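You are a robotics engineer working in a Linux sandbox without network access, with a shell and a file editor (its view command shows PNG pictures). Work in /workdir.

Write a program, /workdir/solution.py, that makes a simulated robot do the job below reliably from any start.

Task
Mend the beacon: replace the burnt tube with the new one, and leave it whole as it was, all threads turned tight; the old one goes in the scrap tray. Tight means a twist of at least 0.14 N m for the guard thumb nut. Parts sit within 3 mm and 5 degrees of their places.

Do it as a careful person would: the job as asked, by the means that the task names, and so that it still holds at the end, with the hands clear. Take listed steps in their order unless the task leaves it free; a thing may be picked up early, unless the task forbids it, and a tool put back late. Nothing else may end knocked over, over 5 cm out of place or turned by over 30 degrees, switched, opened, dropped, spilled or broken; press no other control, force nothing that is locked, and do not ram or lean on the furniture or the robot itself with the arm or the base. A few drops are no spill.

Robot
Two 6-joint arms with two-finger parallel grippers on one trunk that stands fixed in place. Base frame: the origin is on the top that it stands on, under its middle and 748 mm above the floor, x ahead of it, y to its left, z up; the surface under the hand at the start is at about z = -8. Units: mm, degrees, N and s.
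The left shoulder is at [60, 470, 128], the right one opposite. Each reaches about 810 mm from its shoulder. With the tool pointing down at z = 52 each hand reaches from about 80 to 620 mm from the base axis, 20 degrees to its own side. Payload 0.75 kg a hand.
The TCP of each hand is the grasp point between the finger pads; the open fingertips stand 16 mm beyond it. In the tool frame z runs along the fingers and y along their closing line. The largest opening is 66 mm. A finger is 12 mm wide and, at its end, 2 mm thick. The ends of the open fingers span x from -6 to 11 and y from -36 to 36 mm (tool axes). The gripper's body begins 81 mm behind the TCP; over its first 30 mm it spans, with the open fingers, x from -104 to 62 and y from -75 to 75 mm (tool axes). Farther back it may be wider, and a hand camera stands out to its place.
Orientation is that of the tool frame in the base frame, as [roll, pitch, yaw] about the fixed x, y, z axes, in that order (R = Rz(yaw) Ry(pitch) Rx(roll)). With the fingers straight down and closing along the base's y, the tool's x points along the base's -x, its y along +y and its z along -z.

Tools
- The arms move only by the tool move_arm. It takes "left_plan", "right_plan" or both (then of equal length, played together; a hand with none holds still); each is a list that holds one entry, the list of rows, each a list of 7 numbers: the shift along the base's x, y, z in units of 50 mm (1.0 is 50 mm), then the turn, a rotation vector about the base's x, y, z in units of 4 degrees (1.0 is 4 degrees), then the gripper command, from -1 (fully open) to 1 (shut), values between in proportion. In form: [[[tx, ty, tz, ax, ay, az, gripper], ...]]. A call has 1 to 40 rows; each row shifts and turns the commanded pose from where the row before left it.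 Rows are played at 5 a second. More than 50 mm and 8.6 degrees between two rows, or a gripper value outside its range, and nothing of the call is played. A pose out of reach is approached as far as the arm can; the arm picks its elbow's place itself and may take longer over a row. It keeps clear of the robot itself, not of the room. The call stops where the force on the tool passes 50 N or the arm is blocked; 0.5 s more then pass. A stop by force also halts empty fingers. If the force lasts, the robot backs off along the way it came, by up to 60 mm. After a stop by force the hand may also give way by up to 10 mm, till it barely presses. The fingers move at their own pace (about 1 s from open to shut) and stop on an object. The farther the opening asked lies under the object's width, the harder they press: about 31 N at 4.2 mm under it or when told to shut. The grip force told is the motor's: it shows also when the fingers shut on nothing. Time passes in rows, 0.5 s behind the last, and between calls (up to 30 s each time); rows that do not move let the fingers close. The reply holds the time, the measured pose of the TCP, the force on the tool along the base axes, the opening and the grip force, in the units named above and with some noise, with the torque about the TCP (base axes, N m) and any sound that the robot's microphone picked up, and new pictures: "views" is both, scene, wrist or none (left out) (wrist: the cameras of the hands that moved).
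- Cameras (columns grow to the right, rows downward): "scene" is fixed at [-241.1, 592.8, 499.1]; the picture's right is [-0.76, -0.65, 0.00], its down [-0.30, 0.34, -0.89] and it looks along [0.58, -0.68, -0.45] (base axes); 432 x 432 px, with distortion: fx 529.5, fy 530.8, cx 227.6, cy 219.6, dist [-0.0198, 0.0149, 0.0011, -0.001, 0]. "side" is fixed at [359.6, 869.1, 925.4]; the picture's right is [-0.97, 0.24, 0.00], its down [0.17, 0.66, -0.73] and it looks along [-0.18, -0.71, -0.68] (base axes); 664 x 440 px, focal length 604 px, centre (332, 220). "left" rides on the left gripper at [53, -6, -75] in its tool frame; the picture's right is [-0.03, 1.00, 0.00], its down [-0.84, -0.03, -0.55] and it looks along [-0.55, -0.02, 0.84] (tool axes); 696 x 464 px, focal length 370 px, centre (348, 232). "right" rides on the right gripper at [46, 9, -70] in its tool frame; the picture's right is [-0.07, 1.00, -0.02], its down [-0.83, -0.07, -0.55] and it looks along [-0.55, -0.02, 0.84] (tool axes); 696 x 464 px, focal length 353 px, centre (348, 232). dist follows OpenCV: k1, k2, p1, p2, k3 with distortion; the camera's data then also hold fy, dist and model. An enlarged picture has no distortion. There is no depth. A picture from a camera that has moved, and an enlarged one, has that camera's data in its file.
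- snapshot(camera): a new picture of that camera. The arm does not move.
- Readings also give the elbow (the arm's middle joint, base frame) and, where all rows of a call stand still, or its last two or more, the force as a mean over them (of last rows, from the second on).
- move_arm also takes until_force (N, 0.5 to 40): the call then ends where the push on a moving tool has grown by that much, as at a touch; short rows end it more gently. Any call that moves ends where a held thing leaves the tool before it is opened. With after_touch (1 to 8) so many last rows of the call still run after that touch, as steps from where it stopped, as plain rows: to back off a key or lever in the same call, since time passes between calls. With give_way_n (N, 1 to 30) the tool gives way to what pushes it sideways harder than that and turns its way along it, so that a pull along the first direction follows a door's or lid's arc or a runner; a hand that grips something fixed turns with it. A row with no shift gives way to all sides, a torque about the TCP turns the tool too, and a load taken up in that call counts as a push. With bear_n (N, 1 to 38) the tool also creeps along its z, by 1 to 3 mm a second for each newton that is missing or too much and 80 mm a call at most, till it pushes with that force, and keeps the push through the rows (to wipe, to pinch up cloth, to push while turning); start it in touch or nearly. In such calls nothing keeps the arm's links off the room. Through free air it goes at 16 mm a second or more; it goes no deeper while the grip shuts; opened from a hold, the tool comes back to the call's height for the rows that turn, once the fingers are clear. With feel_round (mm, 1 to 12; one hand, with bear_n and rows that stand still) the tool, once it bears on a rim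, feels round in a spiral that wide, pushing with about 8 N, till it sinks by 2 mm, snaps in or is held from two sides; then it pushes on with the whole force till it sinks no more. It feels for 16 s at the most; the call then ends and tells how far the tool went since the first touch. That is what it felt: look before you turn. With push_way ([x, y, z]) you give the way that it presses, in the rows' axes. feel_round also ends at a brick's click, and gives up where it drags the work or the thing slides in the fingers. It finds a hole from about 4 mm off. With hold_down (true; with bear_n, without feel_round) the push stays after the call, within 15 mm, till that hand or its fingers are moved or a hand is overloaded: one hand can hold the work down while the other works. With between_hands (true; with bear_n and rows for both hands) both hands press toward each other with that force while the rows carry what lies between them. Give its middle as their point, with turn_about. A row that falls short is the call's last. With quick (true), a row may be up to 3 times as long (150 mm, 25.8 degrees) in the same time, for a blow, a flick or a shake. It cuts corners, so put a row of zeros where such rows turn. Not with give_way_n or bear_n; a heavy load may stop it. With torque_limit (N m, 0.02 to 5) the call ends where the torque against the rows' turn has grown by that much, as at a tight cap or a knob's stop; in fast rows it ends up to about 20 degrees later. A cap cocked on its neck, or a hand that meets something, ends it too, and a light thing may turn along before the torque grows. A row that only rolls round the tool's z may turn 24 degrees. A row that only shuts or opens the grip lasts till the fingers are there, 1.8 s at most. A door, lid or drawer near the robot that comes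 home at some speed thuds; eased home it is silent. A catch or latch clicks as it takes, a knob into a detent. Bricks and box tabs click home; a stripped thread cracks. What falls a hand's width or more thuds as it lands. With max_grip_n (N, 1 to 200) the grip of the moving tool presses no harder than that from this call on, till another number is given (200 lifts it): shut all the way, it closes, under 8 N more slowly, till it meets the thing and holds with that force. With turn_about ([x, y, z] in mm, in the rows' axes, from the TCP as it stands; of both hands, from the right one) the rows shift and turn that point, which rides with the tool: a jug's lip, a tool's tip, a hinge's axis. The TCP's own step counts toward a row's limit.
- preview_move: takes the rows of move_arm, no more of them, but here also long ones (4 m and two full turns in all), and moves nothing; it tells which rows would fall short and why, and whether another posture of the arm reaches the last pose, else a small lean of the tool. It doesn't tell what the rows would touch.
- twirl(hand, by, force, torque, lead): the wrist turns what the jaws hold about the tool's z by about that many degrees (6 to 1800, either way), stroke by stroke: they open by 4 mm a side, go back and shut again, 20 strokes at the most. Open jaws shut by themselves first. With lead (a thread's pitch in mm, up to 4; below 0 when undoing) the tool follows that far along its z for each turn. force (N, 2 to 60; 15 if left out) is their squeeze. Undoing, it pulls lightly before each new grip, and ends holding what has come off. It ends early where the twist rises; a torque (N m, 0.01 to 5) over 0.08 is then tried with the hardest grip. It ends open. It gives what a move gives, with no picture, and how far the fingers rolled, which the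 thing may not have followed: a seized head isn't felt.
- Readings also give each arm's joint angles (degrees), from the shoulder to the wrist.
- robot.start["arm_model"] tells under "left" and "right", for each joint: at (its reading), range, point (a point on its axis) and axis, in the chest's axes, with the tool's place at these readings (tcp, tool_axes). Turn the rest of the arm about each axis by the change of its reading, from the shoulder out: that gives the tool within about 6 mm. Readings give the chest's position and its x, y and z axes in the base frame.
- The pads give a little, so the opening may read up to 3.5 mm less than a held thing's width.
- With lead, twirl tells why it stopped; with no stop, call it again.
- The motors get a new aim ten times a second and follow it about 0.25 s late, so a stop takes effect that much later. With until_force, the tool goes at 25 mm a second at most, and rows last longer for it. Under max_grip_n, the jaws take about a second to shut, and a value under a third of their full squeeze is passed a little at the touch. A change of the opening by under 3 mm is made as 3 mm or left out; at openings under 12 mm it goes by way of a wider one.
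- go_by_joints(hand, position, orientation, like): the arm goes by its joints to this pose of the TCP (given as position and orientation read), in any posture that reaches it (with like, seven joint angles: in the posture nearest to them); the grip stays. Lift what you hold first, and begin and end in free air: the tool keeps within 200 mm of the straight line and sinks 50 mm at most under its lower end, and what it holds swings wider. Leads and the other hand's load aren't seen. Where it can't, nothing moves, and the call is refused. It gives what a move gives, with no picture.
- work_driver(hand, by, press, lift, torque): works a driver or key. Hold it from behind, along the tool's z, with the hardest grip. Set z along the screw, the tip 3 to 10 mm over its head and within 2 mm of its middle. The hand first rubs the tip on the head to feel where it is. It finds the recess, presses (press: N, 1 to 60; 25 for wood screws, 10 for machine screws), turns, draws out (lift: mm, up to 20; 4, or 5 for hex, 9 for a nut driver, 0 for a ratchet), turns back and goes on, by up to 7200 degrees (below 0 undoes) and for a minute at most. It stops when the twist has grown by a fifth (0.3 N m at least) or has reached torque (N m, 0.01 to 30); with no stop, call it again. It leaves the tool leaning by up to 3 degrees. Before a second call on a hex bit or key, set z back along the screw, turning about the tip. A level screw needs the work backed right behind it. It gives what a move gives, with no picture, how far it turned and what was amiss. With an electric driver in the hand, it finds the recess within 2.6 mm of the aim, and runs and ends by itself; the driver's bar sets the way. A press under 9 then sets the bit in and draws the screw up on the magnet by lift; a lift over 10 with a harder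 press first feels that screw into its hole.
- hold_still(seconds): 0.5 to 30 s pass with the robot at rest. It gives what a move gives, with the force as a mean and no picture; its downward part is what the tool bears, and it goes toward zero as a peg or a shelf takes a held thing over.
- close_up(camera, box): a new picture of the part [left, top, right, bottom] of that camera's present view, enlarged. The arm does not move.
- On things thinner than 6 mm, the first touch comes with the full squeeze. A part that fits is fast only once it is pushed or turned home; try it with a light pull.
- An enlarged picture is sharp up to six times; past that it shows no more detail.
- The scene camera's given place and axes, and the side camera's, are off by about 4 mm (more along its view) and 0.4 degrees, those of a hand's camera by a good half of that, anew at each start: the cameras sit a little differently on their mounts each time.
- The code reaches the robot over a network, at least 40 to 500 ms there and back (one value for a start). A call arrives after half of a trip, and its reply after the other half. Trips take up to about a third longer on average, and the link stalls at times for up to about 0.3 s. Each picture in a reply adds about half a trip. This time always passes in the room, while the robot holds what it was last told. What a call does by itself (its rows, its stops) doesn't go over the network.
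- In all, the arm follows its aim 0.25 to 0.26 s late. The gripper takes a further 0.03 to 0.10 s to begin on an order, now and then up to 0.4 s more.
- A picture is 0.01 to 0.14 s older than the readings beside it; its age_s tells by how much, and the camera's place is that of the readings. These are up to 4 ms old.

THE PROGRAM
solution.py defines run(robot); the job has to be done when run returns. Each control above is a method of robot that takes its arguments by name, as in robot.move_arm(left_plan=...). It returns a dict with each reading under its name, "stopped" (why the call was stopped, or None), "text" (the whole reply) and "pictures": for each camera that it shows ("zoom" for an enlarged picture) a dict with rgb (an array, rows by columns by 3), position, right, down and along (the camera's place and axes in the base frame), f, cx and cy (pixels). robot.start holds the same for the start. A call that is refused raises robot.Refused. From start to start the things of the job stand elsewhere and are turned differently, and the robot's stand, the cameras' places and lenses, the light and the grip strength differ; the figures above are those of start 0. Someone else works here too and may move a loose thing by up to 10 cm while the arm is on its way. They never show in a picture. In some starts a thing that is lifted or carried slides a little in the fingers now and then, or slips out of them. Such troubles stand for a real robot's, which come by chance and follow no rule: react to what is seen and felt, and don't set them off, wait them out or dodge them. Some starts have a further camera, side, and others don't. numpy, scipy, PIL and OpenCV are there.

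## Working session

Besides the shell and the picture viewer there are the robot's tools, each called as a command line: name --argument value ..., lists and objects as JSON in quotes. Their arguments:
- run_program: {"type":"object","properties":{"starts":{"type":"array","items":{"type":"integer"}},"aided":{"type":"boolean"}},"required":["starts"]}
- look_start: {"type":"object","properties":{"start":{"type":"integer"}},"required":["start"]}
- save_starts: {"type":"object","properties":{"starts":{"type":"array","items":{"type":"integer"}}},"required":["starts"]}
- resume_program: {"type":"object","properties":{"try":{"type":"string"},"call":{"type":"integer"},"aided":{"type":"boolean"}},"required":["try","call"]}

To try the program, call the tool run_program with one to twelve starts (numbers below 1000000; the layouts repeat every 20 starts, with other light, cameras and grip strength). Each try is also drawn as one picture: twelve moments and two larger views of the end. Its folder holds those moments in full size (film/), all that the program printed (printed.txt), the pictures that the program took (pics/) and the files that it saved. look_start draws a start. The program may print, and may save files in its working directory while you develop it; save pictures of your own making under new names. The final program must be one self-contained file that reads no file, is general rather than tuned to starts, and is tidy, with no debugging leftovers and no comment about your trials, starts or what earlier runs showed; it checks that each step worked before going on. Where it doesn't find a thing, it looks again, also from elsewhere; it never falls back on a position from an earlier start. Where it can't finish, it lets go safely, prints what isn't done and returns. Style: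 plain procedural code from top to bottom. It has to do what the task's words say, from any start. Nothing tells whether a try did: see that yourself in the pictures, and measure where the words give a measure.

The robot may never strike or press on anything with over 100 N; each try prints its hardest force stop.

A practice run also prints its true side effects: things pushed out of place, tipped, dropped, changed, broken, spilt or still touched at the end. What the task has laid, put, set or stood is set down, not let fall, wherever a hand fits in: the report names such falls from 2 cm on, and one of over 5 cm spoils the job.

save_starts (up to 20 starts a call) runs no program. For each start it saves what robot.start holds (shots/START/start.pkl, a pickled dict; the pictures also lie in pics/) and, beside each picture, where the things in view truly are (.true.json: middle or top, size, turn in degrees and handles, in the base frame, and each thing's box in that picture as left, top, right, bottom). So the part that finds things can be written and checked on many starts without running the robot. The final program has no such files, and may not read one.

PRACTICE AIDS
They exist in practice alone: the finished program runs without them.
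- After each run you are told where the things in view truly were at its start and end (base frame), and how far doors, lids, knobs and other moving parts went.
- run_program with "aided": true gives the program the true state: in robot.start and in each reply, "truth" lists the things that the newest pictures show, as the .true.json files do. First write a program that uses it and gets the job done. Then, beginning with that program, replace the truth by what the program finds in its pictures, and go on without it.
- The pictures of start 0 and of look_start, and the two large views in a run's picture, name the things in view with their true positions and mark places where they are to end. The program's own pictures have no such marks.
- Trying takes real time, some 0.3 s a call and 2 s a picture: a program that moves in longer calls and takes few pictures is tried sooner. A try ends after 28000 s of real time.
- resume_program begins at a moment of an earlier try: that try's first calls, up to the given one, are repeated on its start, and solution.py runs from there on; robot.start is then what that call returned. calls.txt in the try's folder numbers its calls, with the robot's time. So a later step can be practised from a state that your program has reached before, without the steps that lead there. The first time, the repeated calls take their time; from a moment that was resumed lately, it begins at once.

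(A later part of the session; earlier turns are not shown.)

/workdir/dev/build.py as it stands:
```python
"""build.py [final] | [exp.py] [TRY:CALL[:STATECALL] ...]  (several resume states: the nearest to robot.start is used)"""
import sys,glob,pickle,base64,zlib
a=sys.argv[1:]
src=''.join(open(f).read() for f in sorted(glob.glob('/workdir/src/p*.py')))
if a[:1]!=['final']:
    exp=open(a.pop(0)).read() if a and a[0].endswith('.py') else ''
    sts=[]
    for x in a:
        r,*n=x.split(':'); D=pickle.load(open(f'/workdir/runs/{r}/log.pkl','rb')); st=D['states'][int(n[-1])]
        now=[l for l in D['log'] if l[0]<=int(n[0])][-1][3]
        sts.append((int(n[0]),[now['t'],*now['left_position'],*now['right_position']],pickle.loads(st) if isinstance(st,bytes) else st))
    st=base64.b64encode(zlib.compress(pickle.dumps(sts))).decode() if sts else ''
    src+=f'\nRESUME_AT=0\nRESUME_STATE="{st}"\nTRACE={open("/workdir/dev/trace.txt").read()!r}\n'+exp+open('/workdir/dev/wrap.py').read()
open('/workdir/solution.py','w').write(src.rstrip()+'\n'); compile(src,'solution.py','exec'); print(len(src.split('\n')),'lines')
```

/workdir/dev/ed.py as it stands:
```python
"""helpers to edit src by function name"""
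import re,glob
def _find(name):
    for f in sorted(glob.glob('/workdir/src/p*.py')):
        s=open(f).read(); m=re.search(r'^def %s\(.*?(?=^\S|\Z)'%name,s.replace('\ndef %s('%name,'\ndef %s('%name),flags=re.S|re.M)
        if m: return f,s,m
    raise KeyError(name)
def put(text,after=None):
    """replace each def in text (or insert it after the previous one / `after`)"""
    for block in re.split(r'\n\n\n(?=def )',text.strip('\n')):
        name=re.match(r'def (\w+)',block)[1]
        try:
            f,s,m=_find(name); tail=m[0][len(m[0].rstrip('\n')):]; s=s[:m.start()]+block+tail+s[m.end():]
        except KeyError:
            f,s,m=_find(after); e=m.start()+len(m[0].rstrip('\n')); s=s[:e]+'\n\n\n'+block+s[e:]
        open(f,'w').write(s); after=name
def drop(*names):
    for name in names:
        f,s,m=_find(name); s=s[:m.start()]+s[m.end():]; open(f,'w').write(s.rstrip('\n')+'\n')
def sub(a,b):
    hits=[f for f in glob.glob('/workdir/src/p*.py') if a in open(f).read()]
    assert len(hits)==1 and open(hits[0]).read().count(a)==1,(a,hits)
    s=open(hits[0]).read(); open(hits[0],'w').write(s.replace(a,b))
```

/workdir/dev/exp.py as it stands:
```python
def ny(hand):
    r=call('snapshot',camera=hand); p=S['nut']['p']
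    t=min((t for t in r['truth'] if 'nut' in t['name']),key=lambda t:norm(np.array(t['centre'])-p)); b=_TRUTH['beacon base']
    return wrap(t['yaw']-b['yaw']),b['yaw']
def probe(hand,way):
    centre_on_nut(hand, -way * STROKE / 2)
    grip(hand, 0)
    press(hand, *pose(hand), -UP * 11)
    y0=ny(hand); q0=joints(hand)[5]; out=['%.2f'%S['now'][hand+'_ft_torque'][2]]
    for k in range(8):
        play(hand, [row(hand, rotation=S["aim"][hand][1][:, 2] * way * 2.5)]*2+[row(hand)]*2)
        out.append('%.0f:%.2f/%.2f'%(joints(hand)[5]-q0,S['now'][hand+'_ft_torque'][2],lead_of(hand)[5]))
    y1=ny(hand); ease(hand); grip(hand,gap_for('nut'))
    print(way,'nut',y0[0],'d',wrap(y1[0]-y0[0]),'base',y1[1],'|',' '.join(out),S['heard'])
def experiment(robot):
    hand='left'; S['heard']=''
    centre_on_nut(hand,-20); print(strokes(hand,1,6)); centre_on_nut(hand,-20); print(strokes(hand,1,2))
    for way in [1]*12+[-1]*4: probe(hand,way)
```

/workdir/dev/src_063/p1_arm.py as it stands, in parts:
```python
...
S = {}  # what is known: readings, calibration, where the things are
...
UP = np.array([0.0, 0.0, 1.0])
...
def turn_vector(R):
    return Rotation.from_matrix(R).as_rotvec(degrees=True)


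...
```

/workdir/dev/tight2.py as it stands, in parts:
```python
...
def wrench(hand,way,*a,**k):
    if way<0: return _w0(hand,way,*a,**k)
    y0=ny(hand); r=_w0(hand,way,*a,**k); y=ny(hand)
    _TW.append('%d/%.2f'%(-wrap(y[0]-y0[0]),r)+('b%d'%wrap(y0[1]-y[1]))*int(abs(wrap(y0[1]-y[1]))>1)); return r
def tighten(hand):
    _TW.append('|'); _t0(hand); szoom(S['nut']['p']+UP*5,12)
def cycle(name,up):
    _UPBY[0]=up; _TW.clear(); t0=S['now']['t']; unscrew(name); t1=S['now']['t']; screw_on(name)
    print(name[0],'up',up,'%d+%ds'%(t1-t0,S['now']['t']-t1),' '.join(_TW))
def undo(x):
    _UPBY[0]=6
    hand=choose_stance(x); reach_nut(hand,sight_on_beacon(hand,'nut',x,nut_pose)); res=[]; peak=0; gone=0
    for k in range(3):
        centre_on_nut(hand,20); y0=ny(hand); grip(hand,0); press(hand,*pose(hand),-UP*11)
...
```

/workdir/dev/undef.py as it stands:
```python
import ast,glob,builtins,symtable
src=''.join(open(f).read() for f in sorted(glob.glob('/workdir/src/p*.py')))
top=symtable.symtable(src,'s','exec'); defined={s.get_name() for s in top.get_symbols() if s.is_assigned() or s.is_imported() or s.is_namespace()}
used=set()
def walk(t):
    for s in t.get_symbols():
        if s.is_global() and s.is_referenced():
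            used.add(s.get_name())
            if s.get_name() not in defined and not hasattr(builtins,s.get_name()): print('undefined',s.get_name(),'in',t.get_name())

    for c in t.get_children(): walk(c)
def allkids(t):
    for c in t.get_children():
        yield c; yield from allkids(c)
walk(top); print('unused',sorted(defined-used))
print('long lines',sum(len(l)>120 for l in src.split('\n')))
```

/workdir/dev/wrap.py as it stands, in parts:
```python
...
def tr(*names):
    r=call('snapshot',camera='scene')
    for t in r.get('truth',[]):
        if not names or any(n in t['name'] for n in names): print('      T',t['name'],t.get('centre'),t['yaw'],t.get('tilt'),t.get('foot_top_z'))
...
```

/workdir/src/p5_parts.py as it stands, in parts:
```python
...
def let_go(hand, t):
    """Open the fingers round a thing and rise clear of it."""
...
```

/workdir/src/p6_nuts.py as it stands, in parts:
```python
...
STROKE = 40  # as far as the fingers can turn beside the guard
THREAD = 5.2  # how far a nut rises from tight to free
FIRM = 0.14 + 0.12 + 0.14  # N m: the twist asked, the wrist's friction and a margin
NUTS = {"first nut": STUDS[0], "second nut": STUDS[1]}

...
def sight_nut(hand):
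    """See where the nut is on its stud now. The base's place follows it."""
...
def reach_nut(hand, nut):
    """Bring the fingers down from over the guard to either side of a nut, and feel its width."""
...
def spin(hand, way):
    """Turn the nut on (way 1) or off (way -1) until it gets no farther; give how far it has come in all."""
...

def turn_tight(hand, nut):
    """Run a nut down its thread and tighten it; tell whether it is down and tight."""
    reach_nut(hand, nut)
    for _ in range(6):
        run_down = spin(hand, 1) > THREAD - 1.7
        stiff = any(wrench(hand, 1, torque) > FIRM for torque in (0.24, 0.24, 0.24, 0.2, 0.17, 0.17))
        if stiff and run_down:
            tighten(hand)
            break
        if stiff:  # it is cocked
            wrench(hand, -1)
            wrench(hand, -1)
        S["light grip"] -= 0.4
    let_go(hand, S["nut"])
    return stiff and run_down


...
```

run_program --starts '[221,210,211,212,213,214,215,216,217,222,223,239]' --aided true

```text
start 221: the program ran to its end; ended at 1379 s after 936 calls; force stops 0; side effects: beacon nut was turned back after it was tightened; picture: runs/066_start221/film.png
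truly, at the start (base frame, mm): beacon base middle [228.0, -30.0, 27.0], turned -59.0 degrees; new tube middle [270.0, 100.0, 14.0], turned -37.0 degrees; amber dome middle [228.0, -30.0, 69.0], turned -59.0 degrees; wire guard middle [228.0, -30.0, 82.0], turned -59.0 degrees; guard thumb nut middle [199.0, 20.0, 46.0], turned -59.0 degrees; guard thumb nut middle [258.0, -80.0, 46.0], turned -59.0 degrees; scrap top [277.0, -273.0, 3.0], turned -95.0 degrees; leaflet middle [478.0, 108.0, 141.0], turned -92.0 degrees; scrap tray middle [277.0, -273.0, 16.0], turned -95.0 degrees; alarm clock middle [495.0, -515.0, 72.0], turned -116.0 degrees; spare tube holder middle [266.0, 338.0, 9.0], turned -55.0 degrees
truly, at the end (base frame, mm): beacon base middle [221.0, -38.0, 27.0], turned -58.0 degrees; new tube middle [270.0, 100.0, 14.0], turned -37.0 degrees; amber dome middle [223.0, -37.0, 69.0], turned -57.0 degrees; wire guard middle [221.0, -39.0, 82.0], turned -58.0 degrees; guard thumb nut middle [191.0, 11.0, 47.0], turned 19.0 degrees; guard thumb nut middle [252.0, -87.0, 46.0], turned -156.0 degrees; scrap top [277.0, -273.0, 3.0], turned -95.0 degrees; scrap tray middle [277.0, -273.0, 16.0], turned -95.0 degrees; spare tube holder middle [266.0, 338.0, 9.0], turned -55.0 degrees; fuse bin middle [444.0, 512.0, 64.0], turned -108.0 degrees; alarm clock middle [495.0, -515.0, 72.0], turned -116.0 degrees; leaflet middle [478.0, 108.0, 141.0], turned -92.0 degrees
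f up 3 249+308s 0/inf | 9/0.21 18/0.32 -1/0.29 7/0.33 1/0.45 0/0.17 17/0.32 0/0.42
s up 5 242+268s 6/inf | 8/0.57 1/0.37 1/0.52 1/0.41
  undo 60 4 max 0.52 end 0.37 b0; 3 max 0.40 end 0.37 b0; 4 max 0.47 end 0.40 b0;
  undo -60 13 max 0.42 end 0.34 b0; 42 max 0.24 end 0.10 b0; 42 max 0.11 end 0.07 b0;

start 210: the program ran to its end; ended at 1271 s after 937 calls; force stops 0; side effects: beacon nut was turned back after it was tightened; picture: runs/066_start210/film.png
truly, at the start (base frame, mm): beacon base middle [285.0, 94.0, 27.0], turned -120.0 degrees; new tube middle [257.0, 206.0, 14.0], turned -46.0 degrees; amber dome middle [285.0, 94.0, 73.0], turned -117.0 degrees; wire guard middle [285.0, 94.0, 87.0], turned -120.0 degrees; guard thumb nut middle [316.0, 148.0, 49.0], turned -120.0 degrees; guard thumb nut middle [254.0, 40.0, 50.0], turned -166.0 degrees; scrap top [229.0, -145.0, 2.0], turned -171.0 degrees; leaflet middle [512.0, -22.0, 139.0], turned -107.0 degrees; scrap tray middle [229.0, -145.0, 14.0], turned -171.0 degrees; spare tube holder middle [380.0, 284.0, 8.0], turned -45.0 degrees; fuse bin middle [634.0, 415.0, 61.0], turned -82.0 degrees
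truly, at the end (base frame, mm): beacon base middle [281.0, 97.0, 27.0], turned -126.0 degrees; new tube middle [257.0, 206.0, 14.0], turned -46.0 degrees; amber dome middle [282.0, 97.0, 73.0], turned -124.0 degrees; wire guard middle [282.0, 97.0, 87.0], turned -126.0 degrees; guard thumb nut middle [318.0, 147.0, 49.0], turned -176.0 degrees; guard thumb nut middle [245.0, 47.0, 49.0], turned 7.0 degrees; scrap top [229.0, -145.0, 2.0], turned -171.0 degrees; spare tube holder middle [380.0, 284.0, 8.0], turned -45.0 degrees; alarm clock middle [426.0, -568.0, 76.0], turned -172.0 degrees; scrap tray middle [229.0, -145.0, 14.0], turned -171.0 degrees; fuse bin middle [634.0, 415.0, 61.0], turned -82.0 degrees; leaflet middle [512.0, -22.0, 139.0], turned -107.0 degrees
f up 5 196+302s 7/inf | 7/0.43 0/0.22 1/0.51 3/0.17 0/0.37 1/0.29 0/0.38 0/0.31
s up 3 182+284s 7/inf | 7/0.49 12/0.18 18/0.24 0/0.05 1/0.28 0/0.16 17/0.26 0/0.31
  undo 60 19 max 0.33 end 0.24 b0; 44 max 0.24 end 0.08 b0; 47 max 0.18 end 0.09 b-1;
  undo -60 4 max 0.56 end 0.48 b0; 3 max 0.55 end 0.51 b1; 7 max 0.40 end 0.25 b0;

start 211: the program ran to its end; ended at 1199 s after 892 calls; force stops 0; side effects: none; picture: runs/066_start211/film.png
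truly, at the start (base frame, mm): beacon base middle [186.0, 166.0, 24.0], turned -29.0 degrees; new tube middle [340.0, 215.0, 11.0], turned 32.0 degrees; amber dome middle [186.0, 166.0, 67.0], turned -29.0 degrees; wire guard middle [186.0, 166.0, 81.0], turned -29.0 degrees; guard thumb nut middle [134.0, 195.0, 46.0], turned 172.0 degrees; guard thumb nut middle [238.0, 137.0, 45.0], turned 85.0 degrees; scrap top [249.0, -52.0, 0.0], turned -121.0 degrees; alarm clock middle [438.0, -503.0, 68.0], turned -100.0 degrees; spare tube holder middle [365.0, 357.0, 6.0], turned -71.0 degrees; fuse bin middle [562.0, 530.0, 59.0], turned -97.0 degrees
truly, at the end (base frame, mm): beacon base middle [191.0, 177.0, 24.0], turned -25.0 degrees; new tube middle [340.0, 215.0, 11.0], turned 32.0 degrees; amber dome middle [189.0, 177.0, 67.0], turned -25.0 degrees; wire guard middle [190.0, 177.0, 81.0], turned -25.0 degrees; guard thumb nut middle [137.0, 202.0, 45.0], turned -4.0 degrees; guard thumb nut middle [245.0, 152.0, 45.0], turned 60.0 degrees; scrap top [249.0, -52.0, 0.0], turned -121.0 degrees; spare tube holder middle [365.0, 357.0, 6.0], turned -71.0 degrees; alarm clock middle [438.0, -503.0, 68.0], turned -100.0 degrees; fuse bin middle [562.0, 530.0, 59.0], turned -97.0 degrees; scrap tray middle [249.0, -52.0, 13.0], turned -121.0 degrees
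f up 5 216+256s 5/inf | 6/0.36 1/0.09 1/0.38 6/0.21 1/0.49 1/0.29 0/0.49 0/0.28
s up 3 175+274s 12/0.25 27/inf | 18/0.16 0/0.17 0/0.40 15/0.38 1/0.20 13/0.48 4/0.39 0/0.41
  undo 60 3 max 0.53 end 0.48 b1; 3 max 0.39 end 0.28 b0; 4 max 0.46 end 0.23 b0;
  undo -60 5 max 0.57 end 0.32 b0; 6 max 0.55 end 0.25 b-1; 5 max 0.63 end 0.37 b0;

start 212: the program ran to its end; ended at 1359 s after 982 calls; force stops 0; side effects: none; picture: runs/066_start212/film.png
truly, at the start (base frame, mm): beacon base middle [226.0, 201.0, 22.0], turned -91.0 degrees; new tube middle [235.0, 488.0, 9.0], turned 43.0 degrees; amber dome middle [226.0, 201.0, 64.0], turned -91.0 degrees; wire guard middle [226.0, 201.0, 78.0], turned -91.0 degrees; guard thumb nut middle [228.0, 260.0, 42.0], turned -91.0 degrees; guard thumb nut middle [225.0, 143.0, 44.0], turned -55.0 degrees; scrap top [193.0, 9.0, -2.0], turned -158.0 degrees; scrap tray middle [193.0, 9.0, 11.0], turned -158.0 degrees; leaflet middle [513.0, 115.0, 123.0], turned -77.0 degrees; spare tube holder middle [290.0, 399.0, 32.0], turned -138.0 degrees; fuse bin middle [440.0, 617.0, 54.0], turned -95.0 degrees
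truly, at the end (base frame, mm): beacon base middle [222.0, 205.0, 22.0], turned -90.0 degrees; new tube middle [235.0, 488.0, 9.0], turned 43.0 degrees; amber dome middle [221.0, 204.0, 64.0], turned -90.0 degrees; wire guard middle [222.0, 205.0, 78.0], turned -90.0 degrees; guard thumb nut middle [221.0, 263.0, 42.0], turned 159.0 degrees; guard thumb nut middle [222.0, 146.0, 42.0], turned -2.0 degrees; scrap top [193.0, 9.0, -2.0], turned -158.0 degrees; spare tube holder middle [290.0, 399.0, 32.0], turned -138.0 degrees; fuse bin middle [440.0, 617.0, 54.0], turned -95.0 degrees; leaflet middle [513.0, 115.0, 123.0], turned -77.0 degrees; alarm clock middle [649.0, -322.0, 75.0], turned -82.0 degrees
f up 5 204+309s 6/0.34 2/inf | 3/0.30 -1/0.15 4/0.40 0/0.14 2/0.36 6/0.22 1/0.42 3/0.20
s up 3 225+324s 9/inf | 5/0.18 23/0.54 19/0.30 16/0.63 11/0.39 0/inf 0/0.29 1/0.46
  undo 60 4 max 0.45 end 0.43 b0; 3 max 0.41 end 0.33 b0; 5 max 0.38 end 0.14 b0;
  undo -60 6 max 0.50 end 0.31 b0; 6 max 0.53 end 0.42 b0; 6 max 0.47 end 0.39 b0;

start 213: the program ran to its end; ended at 1458 s after 934 calls; force stops 0; side effects: beacon nut was turned back after it was tightened; picture: runs/066_start213/film.png
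truly, at the start (base frame, mm): beacon base middle [201.0, 54.0, 25.0], turned -129.0 degrees; new tube middle [185.0, 323.0, 12.0], turned 40.0 degrees; amber dome middle [201.0, 54.0, 69.0], turned -129.0 degrees; wire guard middle [201.0, 54.0, 83.0], turned -129.0 degrees; guard thumb nut middle [239.0, 101.0, 46.0], turned -129.0 degrees; guard thumb nut middle [163.0, 7.0, 46.0], turned -129.0 degrees; scrap top [381.0, -252.0, 1.0], turned -86.0 degrees; spare tube holder middle [452.0, 353.0, 36.0], turned -52.0 degrees; scrap tray middle [381.0, -252.0, 15.0], turned -86.0 degrees; leaflet middle [567.0, -15.0, 135.0], turned -94.0 degrees
truly, at the end (base frame, mm): beacon base middle [190.0, 68.0, 25.0], turned -122.0 degrees; new tube middle [185.0, 323.0, 12.0], turned 40.0 degrees; amber dome middle [191.0, 67.0, 69.0], turned -123.0 degrees; wire guard middle [190.0, 68.0, 83.0], turned -121.0 degrees; guard thumb nut middle [221.0, 119.0, 46.0], turned -123.0 degrees; guard thumb nut middle [158.0, 17.0, 46.0], turned 98.0 degrees; scrap top [381.0, -252.0, 1.0], turned -86.0 degrees; spare tube holder middle [452.0, 353.0, 36.0], turned -52.0 degrees; scrap tray middle [381.0, -252.0, 15.0], turned -86.0 degrees; alarm clock middle [522.0, -498.0, 70.0], turned -89.0 degrees; fuse bin middle [605.0, 526.0, 61.0], turned -44.0 degrees
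f up 5 280+289s 6/inf | 5/0.34 4/0.52 2/0.44
s up 3 249+330s 8/inf | 8/0.60 1/0.38 1/inf 1/0.31 1/0.59 11/0.34 0/0.34 2/0.58
  undo 60 36 max 0.55 end 0.13 b0; 43 max 0.17 end 0.12 b0; 44 max 0.16 end 0.13 b0;
  undo -60 9 max 0.77 end 0.60 b0; 7 max 0.64 end 0.56 b0; 7 max 0.58 end 0.28 b0;

start 214: the program ran to its end; ended at 1528 s after 1052 calls; force stops 0; side effects: beacon nut was turned back after it was tightened; picture: runs/066_start214/film.png
truly, at the start (base frame, mm): beacon base middle [298.0, 183.0, 24.0], turned -96.0 degrees; new tube middle [370.0, -48.0, 11.0], turned -75.0 degrees; amber dome middle [298.0, 184.0, 69.0], turned -96.0 degrees; wire guard middle [298.0, 183.0, 83.0], turned -96.0 degrees; guard thumb nut middle [305.0, 244.0, 47.0], turned 127.0 degrees; guard thumb nut middle [291.0, 121.0, 45.0], turned -96.0 degrees; scrap top [305.0, -173.0, -2.0], turned -64.0 degrees; spare tube holder middle [478.0, 242.0, 5.0], turned -123.0 degrees; alarm clock middle [546.0, -604.0, 67.0], turned -112.0 degrees; scrap tray middle [305.0, -173.0, 11.0], turned -64.0 degrees; fuse bin middle [613.0, 464.0, 56.0], turned -91.0 degrees
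truly, at the end (base frame, mm): beacon base middle [282.0, 179.0, 24.0], turned -88.0 degrees; new tube middle [370.0, -48.0, 11.0], turned -75.0 degrees; amber dome middle [285.0, 180.0, 69.0], turned -93.0 degrees; wire guard middle [283.0, 180.0, 83.0], turned -88.0 degrees; guard thumb nut middle [280.0, 241.0, 45.0], turned 88.0 degrees; guard thumb nut middle [285.0, 118.0, 45.0], turned -106.0 degrees; scrap top [305.0, -173.0, -2.0], turned -64.0 degrees; scrap tray middle [305.0, -173.0, 11.0], turned -64.0 degrees; spare tube holder middle [478.0, 242.0, 5.0], turned -123.0 degrees; leaflet middle [576.0, -124.0, 125.0], turned -103.0 degrees; fuse bin middle [613.0, 464.0, 56.0], turned -91.0 degrees
f up 3 341+321s 6/inf | 3/0.48 10/0.24 17/0.23 2/0.14 18/0.34 0/0.31 0/0.29 13/0.47
s up 5 231+335s 4/inf | -1/0.08 6/0.43 -1/0.09 1/0.42 0/0.17 1/0.53 0/0.12 1/0.44
  undo 60 5 max 0.57 end 0.31 b0; 5 max 0.55 end 0.48 b0; 4 max 0.56 end 0.42 b0;
  undo -60 4 max 0.47 end 0.21 b0; 24 max 0.43 end 0.13 b0; 46 max 0.20 end 0.14 b0;

start 215: the program ran to its end; ended at 1309 s after 978 calls; force stops 0; side effects: beacon nut was turned back after it was tightened; picture: runs/066_start215/film.png
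truly, at the start (base frame, mm): beacon base middle [161.0, 46.0, 24.0], turned -65.0 degrees; new tube middle [27.0, 238.0, 11.0], turned -117.0 degrees; amber dome middle [160.0, 47.0, 68.0], turned -65.0 degrees; wire guard middle [160.0, 47.0, 81.0], turned -65.0 degrees; guard thumb nut middle [135.0, 100.0, 46.0], turned -108.0 degrees; guard thumb nut middle [186.0, -8.0, 45.0], turned 107.0 degrees; scrap top [186.0, -234.0, 0.0], turned -89.0 degrees; leaflet middle [380.0, -4.0, 131.0], turned -91.0 degrees; spare tube holder middle [267.0, 336.0, 35.0], turned -23.0 degrees; scrap tray middle [186.0, -234.0, 15.0], turned -89.0 degrees; fuse bin middle [402.0, 544.0, 62.0], turned -93.0 degrees; alarm clock middle [384.0, -496.0, 77.0], turned -122.0 degrees
truly, at the end (base frame, mm): beacon base middle [161.0, 52.0, 24.0], turned -68.0 degrees; new tube middle [27.0, 238.0, 11.0], turned -117.0 degrees; amber dome middle [160.0, 52.0, 68.0], turned -67.0 degrees; wire guard middle [162.0, 53.0, 81.0], turned -68.0 degrees; guard thumb nut middle [139.0, 107.0, 45.0], turned 98.0 degrees; guard thumb nut middle [184.0, -4.0, 45.0], turned 19.0 degrees; scrap top [186.0, -234.0, 0.0], turned -89.0 degrees; spare tube holder middle [267.0, 336.0, 35.0], turned -23.0 degrees; alarm clock middle [384.0, -496.0, 77.0], turned -122.0 degrees; scrap tray middle [186.0, -234.0, 15.0], turned -89.0 degrees; leaflet middle [380.0, -4.0, 131.0], turned -91.0 degrees
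f up 5 230+320s 3/inf | 5/0.43 1/0.23 0/0.51 0/0.21 1/0.38 2/0.40 0/0.30 1/0.38
s up 3 183+272s 7/0.10 1/inf | 0/0.18 12/0.18 0/0.32 12/0.25 3/0.27 1/0.38 0/0.18 0/0.39
  undo 60 3 max 0.36 end 0.19 b0; 16 max 0.31 end 0.23 b0; 46 max 0.16 end 0.06 b0;
  undo -60 5 max 0.53 end 0.43 b0; 3 max 0.49 end 0.43 b0; 3 max 0.49 end 0.45 b0;

start 216: the program ran to its end; ended at 1803 s after 1184 calls; force stops 0; side effects: none; picture: runs/066_start216/film.png
truly, at the start (base frame, mm): beacon base middle [218.0, 113.0, 24.0], turned -48.0 degrees; new tube middle [127.0, 242.0, 12.0], turned -72.0 degrees; amber dome middle [218.0, 113.0, 67.0], turned -48.0 degrees; wire guard middle [218.0, 113.0, 80.0], turned -48.0 degrees; guard thumb nut middle [179.0, 156.0, 45.0], turned -37.0 degrees; guard thumb nut middle [258.0, 70.0, 46.0], turned 98.0 degrees; scrap top [345.0, -169.0, 1.0], turned -81.0 degrees; leaflet middle [470.0, 123.0, 132.0], turned -76.0 degrees; scrap tray middle [345.0, -169.0, 14.0], turned -81.0 degrees; spare tube holder middle [234.0, 424.0, 6.0], turned -100.0 degrees; alarm clock middle [629.0, -299.0, 70.0], turned -49.0 degrees
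truly, at the end (base frame, mm): beacon base middle [214.0, 109.0, 24.0], turned -57.0 degrees; new tube middle [127.0, 242.0, 12.0], turned -72.0 degrees; amber dome middle [214.0, 110.0, 67.0], turned -56.0 degrees; wire guard middle [215.0, 110.0, 80.0], turned -58.0 degrees; guard thumb nut middle [183.0, 158.0, 44.0], turned 80.0 degrees; guard thumb nut middle [246.0, 60.0, 44.0], turned -86.0 degrees; scrap top [345.0, -169.0, 1.0], turned -81.0 degrees; spare tube holder middle [234.0, 424.0, 6.0], turned -100.0 degrees; scrap tray middle [345.0, -169.0, 14.0], turned -81.0 degrees; leaflet middle [470.0, 123.0, 132.0], turned -76.0 degrees; fuse bin middle [336.0, 659.0, 63.0], turned -128.0 degrees; alarm clock middle [629.0, -299.0, 70.0], turned -49.0 degrees
f up 3 242+450s 22/0.22 14/inf | 1/0.22 0/0.19 11/0.24 1/0.17 1/0.28 17/0.32 -1/0.08 0/0.65b8
s up 5 231+548s 6/0.36 4/0.36 12/0.23 0/0.22 1/0.20 1/0.15 0/0.16 0/0.08 0/0.24 4/0.28 1/inf | 0/0.27 0/0.09 0/0.29 0/0.17 1/0.33 0/0.02 0/0.36 0/0.10
  undo 60 3 max 0.39 end 0.12 b0; 3 max 0.42 end 0.17 b0; 2 max 0.38 end 0.09 b0;
  undo -60 2 max 0.34 end 0.17 b0; 2 max 0.41 end 0.07 b0; 3 max 0.41 end 0.00 b0;

start 217: the program ran to its end; ended at 1368 s after 971 calls; force stops 0; side effects: beacon nut was turned back after it was tightened; picture: runs/066_start217/film.png
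truly, at the start (base frame, mm): beacon base middle [252.0, -43.0, 23.0], turned -84.0 degrees; new tube middle [144.0, 142.0, 10.0], turned 125.0 degrees; amber dome middle [252.0, -42.0, 67.0], turned -84.0 degrees; wire guard middle [252.0, -43.0, 80.0], turned -84.0 degrees; guard thumb nut middle [246.0, 17.0, 46.0], turned -19.0 degrees; guard thumb nut middle [258.0, -102.0, 45.0], turned -142.0 degrees; scrap top [343.0, -207.0, -1.0], turned -78.0 degrees; leaflet middle [472.0, 129.0, 132.0], turned -87.0 degrees; scrap tray middle [343.0, -207.0, 12.0], turned -78.0 degrees; alarm clock middle [516.0, -434.0, 71.0], turned -66.0 degrees; spare tube holder middle [293.0, 387.0, 5.0], turned -80.0 degrees
truly, at the end (base frame, mm): beacon base middle [256.0, -39.0, 23.0], turned -88.0 degrees; new tube middle [144.0, 142.0, 10.0], turned 125.0 degrees; amber dome middle [254.0, -38.0, 67.0], turned -87.0 degrees; wire guard middle [257.0, -39.0, 80.0], turned -88.0 degrees; guard thumb nut middle [254.0, 21.0, 44.0], turned 180.0 degrees; guard thumb nut middle [258.0, -98.0, 44.0], turned 77.0 degrees; scrap top [343.0, -207.0, -1.0], turned -78.0 degrees; spare tube holder middle [293.0, 387.0, 5.0], turned -80.0 degrees; scrap tray middle [343.0, -207.0, 12.0], turned -78.0 degrees; alarm clock middle [516.0, -434.0, 71.0], turned -66.0 degrees; leaflet middle [472.0, 129.0, 132.0], turned -87.0 degrees; fuse bin middle [434.0, 599.0, 56.0], turned -57.0 degrees
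f up 3 211+318s 28/0.34 0/inf | 0/0.44 2/0.20 0/0.50 9/0.20 1/0.10 0/0.37 0/0.15 0/0.49
s up 5 200+332s 0/inf | 0/0.24 7/0.43 0/0.07 1/0.50 0/0.12 2/0.42 0/0.15 0/0.40
  undo 60 4 max 0.48 end 0.41 b0; 4 max 0.52 end 0.43 b0; 4 max 0.52 end 0.45 b0;
  undo -60 25 max 0.47 end 0.14 b0; 48 max 0.14 end 0.08 b0; 45 max 0.12 end 0.11 b0;

start 222: the program ran to its end; ended at 1557 s after 1038 calls; force stops 0; side effects: none; picture: runs/066_start222/film.png
truly, at the start (base frame, mm): beacon base middle [157.0, 206.0, 25.0], turned -96.0 degrees; new tube middle [432.0, 435.0, 13.0], turned -145.0 degrees; amber dome middle [157.0, 206.0, 67.0], turned -96.0 degrees; wire guard middle [157.0, 206.0, 80.0], turned -96.0 degrees; guard thumb nut middle [163.0, 263.0, 46.0], turned 36.0 degrees; guard thumb nut middle [152.0, 148.0, 46.0], turned 144.0 degrees; scrap top [406.0, -192.0, 2.0], turned -71.0 degrees; alarm clock middle [652.0, -440.0, 75.0], turned -127.0 degrees; spare tube holder middle [334.0, 418.0, 7.0], turned -121.0 degrees; scrap tray middle [406.0, -192.0, 17.0], turned -71.0 degrees; fuse bin middle [490.0, 631.0, 65.0], turned -90.0 degrees; leaflet middle [521.0, 130.0, 134.0], turned -86.0 degrees
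truly, at the end (base frame, mm): beacon base middle [160.0, 201.0, 25.0], turned -101.0 degrees; new tube middle [432.0, 435.0, 13.0], turned -145.0 degrees; amber dome middle [159.0, 201.0, 67.0], turned -100.0 degrees; wire guard middle [160.0, 201.0, 80.0], turned -100.0 degrees; guard thumb nut middle [171.0, 257.0, 45.0], turned 104.0 degrees; guard thumb nut middle [149.0, 144.0, 45.0], turned 164.0 degrees; scrap top [406.0, -192.0, 2.0], turned -71.0 degrees; spare tube holder middle [334.0, 418.0, 7.0], turned -121.0 degrees; scrap tray middle [406.0, -192.0, 17.0], turned -71.0 degrees; leaflet middle [521.0, 130.0, 134.0], turned -86.0 degrees; fuse bin middle [490.0, 631.0, 65.0], turned -90.0 degrees
f up 3 191+344s 7/inf | 5/0.18 18/0.22 22/0.25 19/0.36 17/0.34 7/0.25 2/0.37 18/0.43
s up 5 341+346s 5/inf | 5/0.17 5/0.08 18/0.16 3/0.16 -1/0.27 0/-0.04 8/0.15 20/0.26
  undo 60 6 max 0.36 end 0.22 b-1; 19 max 0.37 end 0.32 b1; 7 max 0.30 end 0.28 b-1;
  undo -60 22 max 0.27 end 0.17 b0; 3 max 0.33 end 0.20 b-1; 29 max 0.35 end 0.16 b0;

start 223: the program ran to its end; ended at 1248 s after 859 calls; force stops 0; side effects: beacon nut was turned back after it was tightened; picture: runs/066_start223/film.png
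truly, at the start (base frame, mm): beacon base middle [241.0, 7.0, 22.0], turned -76.0 degrees; new tube middle [164.0, 277.0, 9.0], turned -134.0 degrees; amber dome middle [241.0, 7.0, 66.0], turned -76.0 degrees; wire guard middle [241.0, 7.0, 79.0], turned -76.0 degrees; guard thumb nut middle [226.0, 65.0, 44.0], turned 96.0 degrees; guard thumb nut middle [255.0, -51.0, 44.0], turned -10.0 degrees; scrap top [284.0, -259.0, -2.0], turned -95.0 degrees; leaflet middle [469.0, 81.0, 121.0], turned -99.0 degrees; scrap tray middle [284.0, -259.0, 13.0], turned -95.0 degrees; spare tube holder middle [304.0, 351.0, 33.0], turned -93.0 degrees
truly, at the end (base frame, mm): beacon base middle [243.0, 6.0, 22.0], turned -75.0 degrees; new tube middle [164.0, 277.0, 9.0], turned -134.0 degrees; amber dome middle [242.0, 5.0, 66.0], turned -74.0 degrees; wire guard middle [244.0, 6.0, 79.0], turned -75.0 degrees; guard thumb nut middle [228.0, 63.0, 43.0], turned -40.0 degrees; guard thumb nut middle [259.0, -52.0, 43.0], turned -43.0 degrees; scrap top [284.0, -259.0, -2.0], turned -95.0 degrees; spare tube holder middle [304.0, 351.0, 33.0], turned -93.0 degrees; scrap tray middle [284.0, -259.0, 13.0], turned -95.0 degrees; alarm clock middle [431.0, -556.0, 73.0], turned -159.0 degrees; fuse bin middle [537.0, 514.0, 54.0], turned -95.0 degrees; leaflet middle [469.0, 81.0, 121.0], turned -99.0 degrees
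f up 5 204+238s 3/inf | 8/0.53 6/0.46
s up 3 190+294s 6/inf | 13/0.60 1/0.39 2/0.61 0/0.39 1/0.67 1/0.42
  undo 60 17 max 0.51 end 0.32 b1; 43 max 0.28 end 0.12 b-1; 41 max 0.14 end 0.11 b0;
  undo -60 12 max 0.52 end 0.48 b0; 39 max 0.49 end 0.09 b0; 44 max 0.12 end 0.08 b0;

start 239: the program ran to its end; ended at 1514 s after 1052 calls; force stops 0; side effects: beacon nut was turned back after it was tightened; picture: runs/066_start239/film.png
truly, at the start (base frame, mm): beacon base middle [207.0, 67.0, 26.0], turned -116.0 degrees; new tube middle [318.0, 389.0, 13.0], turned -136.0 degrees; amber dome middle [207.0, 67.0, 69.0], turned -116.0 degrees; wire guard middle [207.0, 67.0, 82.0], turned -116.0 degrees; guard thumb nut middle [232.0, 120.0, 46.0], turned -116.0 degrees; guard thumb nut middle [181.0, 14.0, 47.0], turned -98.0 degrees; scrap top [204.0, -252.0, 2.0], turned -109.0 degrees; leaflet middle [433.0, -11.0, 129.0], turned -104.0 degrees; spare tube holder middle [317.0, 250.0, 36.0], turned -168.0 degrees; scrap tray middle [204.0, -252.0, 15.0], turned -109.0 degrees
truly, at the end (base frame, mm): beacon base middle [211.0, 70.0, 26.0], turned -129.0 degrees; new tube middle [318.0, 389.0, 13.0], turned -136.0 degrees; amber dome middle [211.0, 71.0, 69.0], turned -129.0 degrees; wire guard middle [211.0, 70.0, 82.0], turned -129.0 degrees; guard thumb nut middle [248.0, 115.0, 46.0], turned -13.0 degrees; guard thumb nut middle [174.0, 25.0, 46.0], turned -88.0 degrees; scrap top [204.0, -252.0, 2.0], turned -109.0 degrees; spare tube holder middle [317.0, 250.0, 36.0], turned -168.0 degrees; alarm clock middle [333.0, -520.0, 80.0], turned -174.0 degrees; scrap tray middle [204.0, -252.0, 15.0], turned -109.0 degrees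; fuse bin middle [556.0, 496.0, 58.0], turned -109.0 degrees; leaflet middle [433.0, -11.0, 129.0], turned -104.0 degrees
f up 5 216+411s 4/0.09 24/0.23 1/inf | 0/0.17 0/0.32 0/0.13 8/0.27 0/0.08 6/0.30 1/0.28 0/0.44
s up 3 241+344s 31/0.31 37/0.44 | 1/0.15 5/0.40 0/0.33 0/0.38 0/0.06 1/-0.04 3/0.26 0/0.29
  undo 60 29 max 0.34 end 0.16 b0; 5 max 0.30 end 0.14 b0; 42 max 0.31 end 0.05 b0;
  undo -60 7 max 0.37 end 0.15 b1; 2 max 0.34 end 0.06 b0; 15 max 0.34 end 0.27 b0;
```

```bash
cd /workdir && python - <<'E'
import sys; sys.path.insert(0,'dev')
from ed import *
put('''def tighten(hand):
    """Wrench a nut until it keeps a firm twist, drags the base or lets the fingers slip; tell whether it is tight."""
    before, twists = S["base"]["R"], [0]
    for start in (-STROKE / 2, 0) * 7:  # in one half of a stroke the fingers merely ride down the knurls
        twists.append(wrench(hand, 1, start=start, angle=STROKE / 2))
        sight_nut(hand)
        if min(twists[-2:]) > FIRM or turn_vector(before @ S["base"]["R"].T)[2] > 6:
            break
    return max(twists[-4:]) > TIGHT''')
put('''def turn_tight(hand, nut):
    """Run a nut down its thread and tighten it; tell whether it is down and tight."""
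    reach_nut(hand, nut)
    tight = False
    for _ in range(6):
        run_down = spin(hand, 1) > THREAD - 1.7
        stiff = any(wrench(hand, 1, torque) > FIRM for torque in (0.24, 0.24, 0.24, 0.2, 0.17, 0.17))
        if stiff and run_down:
            tight = tighten(hand)
            break
        if stiff:  # it is cocked
            wrench(hand, -1)
            wrench(hand, -1)
        S["light grip"] -= 0.4
    let_go(hand, S["nut"])
    return tight''')
sub('''FIRM = 0.14 + 0.12 + 0.14  # N m: the twist asked, the wrist's friction and a margin
''','''TIGHT = 0.14 + 0.12  # N m as read: the twist asked and the wrist's friction
FIRM = TIGHT + 0.14  # with a margin
''')
E
cat > dev/guardoff.py <<'E'

_job0=job
def job(): return [s for i,s in enumerate(_job0()[:6]) if i!=1]
_lower0=lower
def lower(hand,p,R,*a,**k):
    import traceback
    if not a and not k and hand not in S['held'] and S.get('stud')==-60 and traceback.extract_stack()[-2].name=='lift_nut': p=p-UP*7
    return _lower0(hand,p,R,*a,**k)
_td0=track_down
def track_down(hand,name):
    tr('wire'); _td0(hand,name)
E
python dev/undef.py; python dev/build.py dev/guardoff.py
```

```text
unused ['bar', 'run']
long lines 0
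2350 lines
```

run_program --starts '[221,211,212,213,215,223]' --aided true

```text
start 221: the program ran to its end; ended at 1014 s after 503 calls; force stops 0; side effects: none; picture: runs/067_start221/film.png
truly, at the start (base frame, mm): beacon base middle [228.0, -30.0, 27.0], turned -59.0 degrees; new tube middle [270.0, 100.0, 14.0], turned -37.0 degrees; amber dome middle [228.0, -30.0, 69.0], turned -59.0 degrees; wire guard middle [228.0, -30.0, 82.0], turned -59.0 degrees; guard thumb nut middle [199.0, 20.0, 46.0], turned -59.0 degrees; guard thumb nut middle [258.0, -80.0, 46.0], turned -59.0 degrees; scrap top [277.0, -273.0, 3.0], turned -95.0 degrees; leaflet middle [478.0, 108.0, 141.0], turned -92.0 degrees; scrap tray middle [277.0, -273.0, 16.0], turned -95.0 degrees; alarm clock middle [495.0, -515.0, 72.0], turned -116.0 degrees; spare tube holder middle [266.0, 338.0, 9.0], turned -55.0 degrees
truly, at the end (base frame, mm): beacon base middle [228.0, -31.0, 27.0], turned -60.0 degrees; new tube middle [270.0, 100.0, 14.0], turned -37.0 degrees; reflector ring middle [228.0, -30.0, 43.0], turned -60.0 degrees; clear inner lens middle [228.0, -30.0, 62.0], turned -61.0 degrees; amber dome middle [146.0, 85.0, 35.0], turned -150.0 degrees; wire guard middle [-7.0, -167.0, 44.0], turned 80.0 degrees; guard thumb nut middle [331.0, -172.0, 9.0], turned -59.0 degrees; guard thumb nut middle [159.0, -111.0, 6.0], turned -21.0 degrees; burnt tube middle [228.0, -31.0, 52.0], turned -60.0 degrees; scrap top [277.0, -273.0, 3.0], turned -96.0 degrees; scrap tray middle [277.0, -273.0, 16.0], turned -96.0 degrees; spare tube holder middle [266.0, 338.0, 9.0], turned -55.0 degrees; fuse bin middle [444.0, 512.0, 64.0], turned -108.0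 degrees; alarm clock middle [495.0, -515.0, 72.0], turned -116.0 degrees; leaflet middle [505.0, 134.0, 141.0], turned -88.0 degrees
      T wire guard [422.0, -166.0, 31.0] -68.0 96 [-31.0, 94.0]

start 211: the program ran to its end; ended at 551 s after 317 calls; force stops 0; side effects: none; picture: runs/067_start211/film.png
truly, at the start (base frame, mm): beacon base middle [186.0, 166.0, 24.0], turned -29.0 degrees; new tube middle [340.0, 215.0, 11.0], turned 32.0 degrees; amber dome middle [186.0, 166.0, 67.0], turned -29.0 degrees; wire guard middle [186.0, 166.0, 81.0], turned -29.0 degrees; guard thumb nut middle [134.0, 195.0, 46.0], turned 172.0 degrees; guard thumb nut middle [238.0, 137.0, 45.0], turned 85.0 degrees; scrap top [249.0, -52.0, 0.0], turned -121.0 degrees; alarm clock middle [438.0, -503.0, 68.0], turned -100.0 degrees; spare tube holder middle [365.0, 357.0, 6.0], turned -71.0 degrees; fuse bin middle [562.0, 530.0, 59.0], turned -97.0 degrees
truly, at the end (base frame, mm): beacon base middle [195.0, 168.0, 24.0], turned -34.0 degrees; new tube middle [340.0, 215.0, 11.0], turned 32.0 degrees; reflector ring middle [195.0, 167.0, 41.0], turned -34.0 degrees; clear inner lens middle [194.0, 167.0, 60.0], turned -34.0 degrees; amber dome middle [306.0, 74.0, 33.0], turned -34.0 degrees; wire guard middle [19.0, 206.0, 42.0], turned -34.0 degrees; guard thumb nut middle [122.0, 86.0, 3.0], turned -109.0 degrees; guard thumb nut middle [271.0, 239.0, 3.0], turned -139.0 degrees; burnt tube middle [195.0, 168.0, 50.0], turned -34.0 degrees; scrap top [249.0, -52.0, 0.0], turned -121.0 degrees; spare tube holder middle [365.0, 357.0, 6.0], turned -71.0 degrees; alarm clock middle [438.0, -503.0, 68.0], turned -100.0 degrees; fuse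 bin middle [562.0, 530.0, 59.0], turned -97.0 degrees; scrap tray middle [249.0, -52.0, 13.0], turned -121.0 degrees

start 212: the program ran to its end; ended at 725 s after 395 calls; force stops 0; side effects: none; picture: runs/067_start212/film.png
truly, at the start (base frame, mm): beacon base middle [226.0, 201.0, 22.0], turned -91.0 degrees; new tube middle [235.0, 488.0, 9.0], turned 43.0 degrees; amber dome middle [226.0, 201.0, 64.0], turned -91.0 degrees; wire guard middle [226.0, 201.0, 78.0], turned -91.0 degrees; guard thumb nut middle [228.0, 260.0, 42.0], turned -91.0 degrees; guard thumb nut middle [225.0, 143.0, 44.0], turned -55.0 degrees; scrap top [193.0, 9.0, -2.0], turned -158.0 degrees; scrap tray middle [193.0, 9.0, 11.0], turned -158.0 degrees; leaflet middle [513.0, 115.0, 123.0], turned -77.0 degrees; spare tube holder middle [290.0, 399.0, 32.0], turned -138.0 degrees; fuse bin middle [440.0, 617.0, 54.0], turned -95.0 degrees
truly, at the end (base frame, mm): beacon base middle [229.0, 201.0, 22.0], turned -94.0 degrees; new tube middle [235.0, 488.0, 9.0], turned 43.0 degrees; reflector ring middle [229.0, 201.0, 38.0], turned -92.0 degrees; clear inner lens middle [229.0, 202.0, 57.0], turned -91.0 degrees; amber dome middle [346.0, 166.0, 30.0], turned -88.0 degrees; wire guard middle [48.0, 193.0, 39.0], turned -70.0 degrees; guard thumb nut middle [331.0, 227.0, 1.0], turned -12.0 degrees; guard thumb nut middle [122.0, 134.0, 1.0], turned -145.0 degrees; burnt tube middle [229.0, 201.0, 47.0], turned -94.0 degrees; scrap top [193.0, 9.0, -2.0], turned -158.0 degrees; spare tube holder middle [290.0, 399.0, 32.0], turned -138.0 degrees; fuse bin middle [440.0, 617.0, 54.0], turned -95.0 degrees; leaflet middle [513.0, 115.0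, 123.0], turned -77.0 degrees; alarm clock middle [649.0, -322.0, 75.0], turned -82.0 degrees
      T wire guard [367.0, 129.0, 27.0] -7.0 96 [-36.0, 90.0]

start 213: the program ran to its end; ended at 682 s after 360 calls; force stops 0; side effects: none; picture: runs/067_start213/film.png
truly, at the start (base frame, mm): beacon base middle [201.0, 54.0, 25.0], turned -129.0 degrees; new tube middle [185.0, 323.0, 12.0], turned 40.0 degrees; amber dome middle [201.0, 54.0, 69.0], turned -129.0 degrees; wire guard middle [201.0, 54.0, 83.0], turned -129.0 degrees; guard thumb nut middle [239.0, 101.0, 46.0], turned -129.0 degrees; guard thumb nut middle [163.0, 7.0, 46.0], turned -129.0 degrees; scrap top [381.0, -252.0, 1.0], turned -86.0 degrees; spare tube holder middle [452.0, 353.0, 36.0], turned -52.0 degrees; scrap tray middle [381.0, -252.0, 15.0], turned -86.0 degrees; leaflet middle [567.0, -15.0, 135.0], turned -94.0 degrees
truly, at the end (base frame, mm): beacon base middle [202.0, 53.0, 25.0], turned -138.0 degrees; new tube middle [185.0, 323.0, 12.0], turned 40.0 degrees; reflector ring middle [202.0, 53.0, 42.0], turned -137.0 degrees; clear inner lens middle [203.0, 53.0, 62.0], turned -137.0 degrees; amber dome middle [336.0, 117.0, 34.0], turned -135.0 degrees; wire guard middle [320.0, 237.0, 43.0], turned -168.0 degrees; guard thumb nut middle [142.0, 145.0, 4.0], turned -27.0 degrees; guard thumb nut middle [276.0, 161.0, 4.0], turned 168.0 degrees; burnt tube middle [202.0, 53.0, 51.0], turned -138.0 degrees; scrap top [381.0, -252.0, 1.0], turned -86.0 degrees; spare tube holder middle [452.0, 353.0, 36.0], turned -52.0 degrees; scrap tray middle [381.0, -252.0, 15.0], turned -86.0 degrees; alarm clock middle [522.0, -498.0, 70.0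], turned -89.0 degrees; fuse bin middle [605.0, 526.0, 61.0], turned -44.0 degrees

start 215: the program ran to its end; ended at 556 s after 342 calls; force stops 0; side effects: none; picture: runs/067_start215/film.png
truly, at the start (base frame, mm): beacon base middle [161.0, 46.0, 24.0], turned -65.0 degrees; new tube middle [27.0, 238.0, 11.0], turned -117.0 degrees; amber dome middle [160.0, 47.0, 68.0], turned -65.0 degrees; wire guard middle [160.0, 47.0, 81.0], turned -65.0 degrees; guard thumb nut middle [135.0, 100.0, 46.0], turned -108.0 degrees; guard thumb nut middle [186.0, -8.0, 45.0], turned 107.0 degrees; scrap top [186.0, -234.0, 0.0], turned -89.0 degrees; leaflet middle [380.0, -4.0, 131.0], turned -91.0 degrees; spare tube holder middle [267.0, 336.0, 35.0], turned -23.0 degrees; scrap tray middle [186.0, -234.0, 15.0], turned -89.0 degrees; fuse bin middle [402.0, 544.0, 62.0], turned -93.0 degrees; alarm clock middle [384.0, -496.0, 77.0], turned -122.0 degrees
truly, at the end (base frame, mm): beacon base middle [164.0, 46.0, 24.0], turned -66.0 degrees; new tube middle [27.0, 238.0, 11.0], turned -117.0 degrees; reflector ring middle [163.0, 46.0, 41.0], turned -66.0 degrees; clear inner lens middle [163.0, 47.0, 61.0], turned -66.0 degrees; amber dome middle [260.0, 266.0, 33.0], turned -36.0 degrees; wire guard middle [-72.0, 158.0, 42.0], turned -96.0 degrees; guard thumb nut middle [226.0, 143.0, 3.0], turned -33.0 degrees; guard thumb nut middle [140.0, -97.0, 3.0], turned 138.0 degrees; burnt tube middle [164.0, 46.0, 50.0], turned -66.0 degrees; scrap top [186.0, -234.0, 0.0], turned -89.0 degrees; spare tube holder middle [267.0, 336.0, 35.0], turned -23.0 degrees; alarm clock middle [384.0, -496.0, 77.0], turned -122.0 degrees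; fuse bin middle [402.0, 544.0, 62.0], turned -93.0 degrees; scrap tray middle [186.0, -234.0, 15.0], turned -89.0 degrees; leaflet middle [380.0, -4.0, 131.0], turned -91.0 degrees

start 223: the program ran to its end; ended at 532 s after 320 calls; force stops 0; side effects: none; picture: runs/067_start223/film.png
truly, at the start (base frame, mm): beacon base middle [241.0, 7.0, 22.0], turned -76.0 degrees; new tube middle [164.0, 277.0, 9.0], turned -134.0 degrees; amber dome middle [241.0, 7.0, 66.0], turned -76.0 degrees; wire guard middle [241.0, 7.0, 79.0], turned -76.0 degrees; guard thumb nut middle [226.0, 65.0, 44.0], turned 96.0 degrees; guard thumb nut middle [255.0, -51.0, 44.0], turned -10.0 degrees; scrap top [284.0, -259.0, -2.0], turned -95.0 degrees; leaflet middle [469.0, 81.0, 121.0], turned -99.0 degrees; scrap tray middle [284.0, -259.0, 13.0], turned -95.0 degrees; spare tube holder middle [304.0, 351.0, 33.0], turned -93.0 degrees
truly, at the end (base frame, mm): beacon base middle [240.0, 1.0, 22.0], turned -75.0 degrees; new tube middle [164.0, 277.0, 9.0], turned -134.0 degrees; reflector ring middle [240.0, 2.0, 39.0], turned -75.0 degrees; clear inner lens middle [240.0, 2.0, 59.0], turned -75.0 degrees; amber dome middle [115.0, 26.0, 31.0], turned -76.0 degrees; wire guard middle [83.0, 160.0, 40.0], turned -71.0 degrees; guard thumb nut middle [173.0, 117.0, 1.0], turned -28.0 degrees; guard thumb nut middle [221.0, -125.0, 1.0], turned 180.0 degrees; burnt tube middle [240.0, 1.0, 48.0], turned -75.0 degrees; scrap top [284.0, -259.0, -2.0], turned -95.0 degrees; spare tube holder middle [304.0, 351.0, 33.0], turned -93.0 degrees; scrap tray middle [284.0, -259.0, 13.0], turned -95.0 degrees; alarm clock middle [431.0, -556.0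, 73.0], turned -159.0 degrees; fuse bin middle [537.0, 514.0, 54.0], turned -95.0 degrees; leaflet middle [469.0, 81.0, 121.0], turned -99.0 degrees
```

```bash
cd /workdir && python dev/build.py final && python dev/undef.py && cp -r src dev/src_068
```

```text
2256 lines
unused ['bar', 'run']
long lines 0
```

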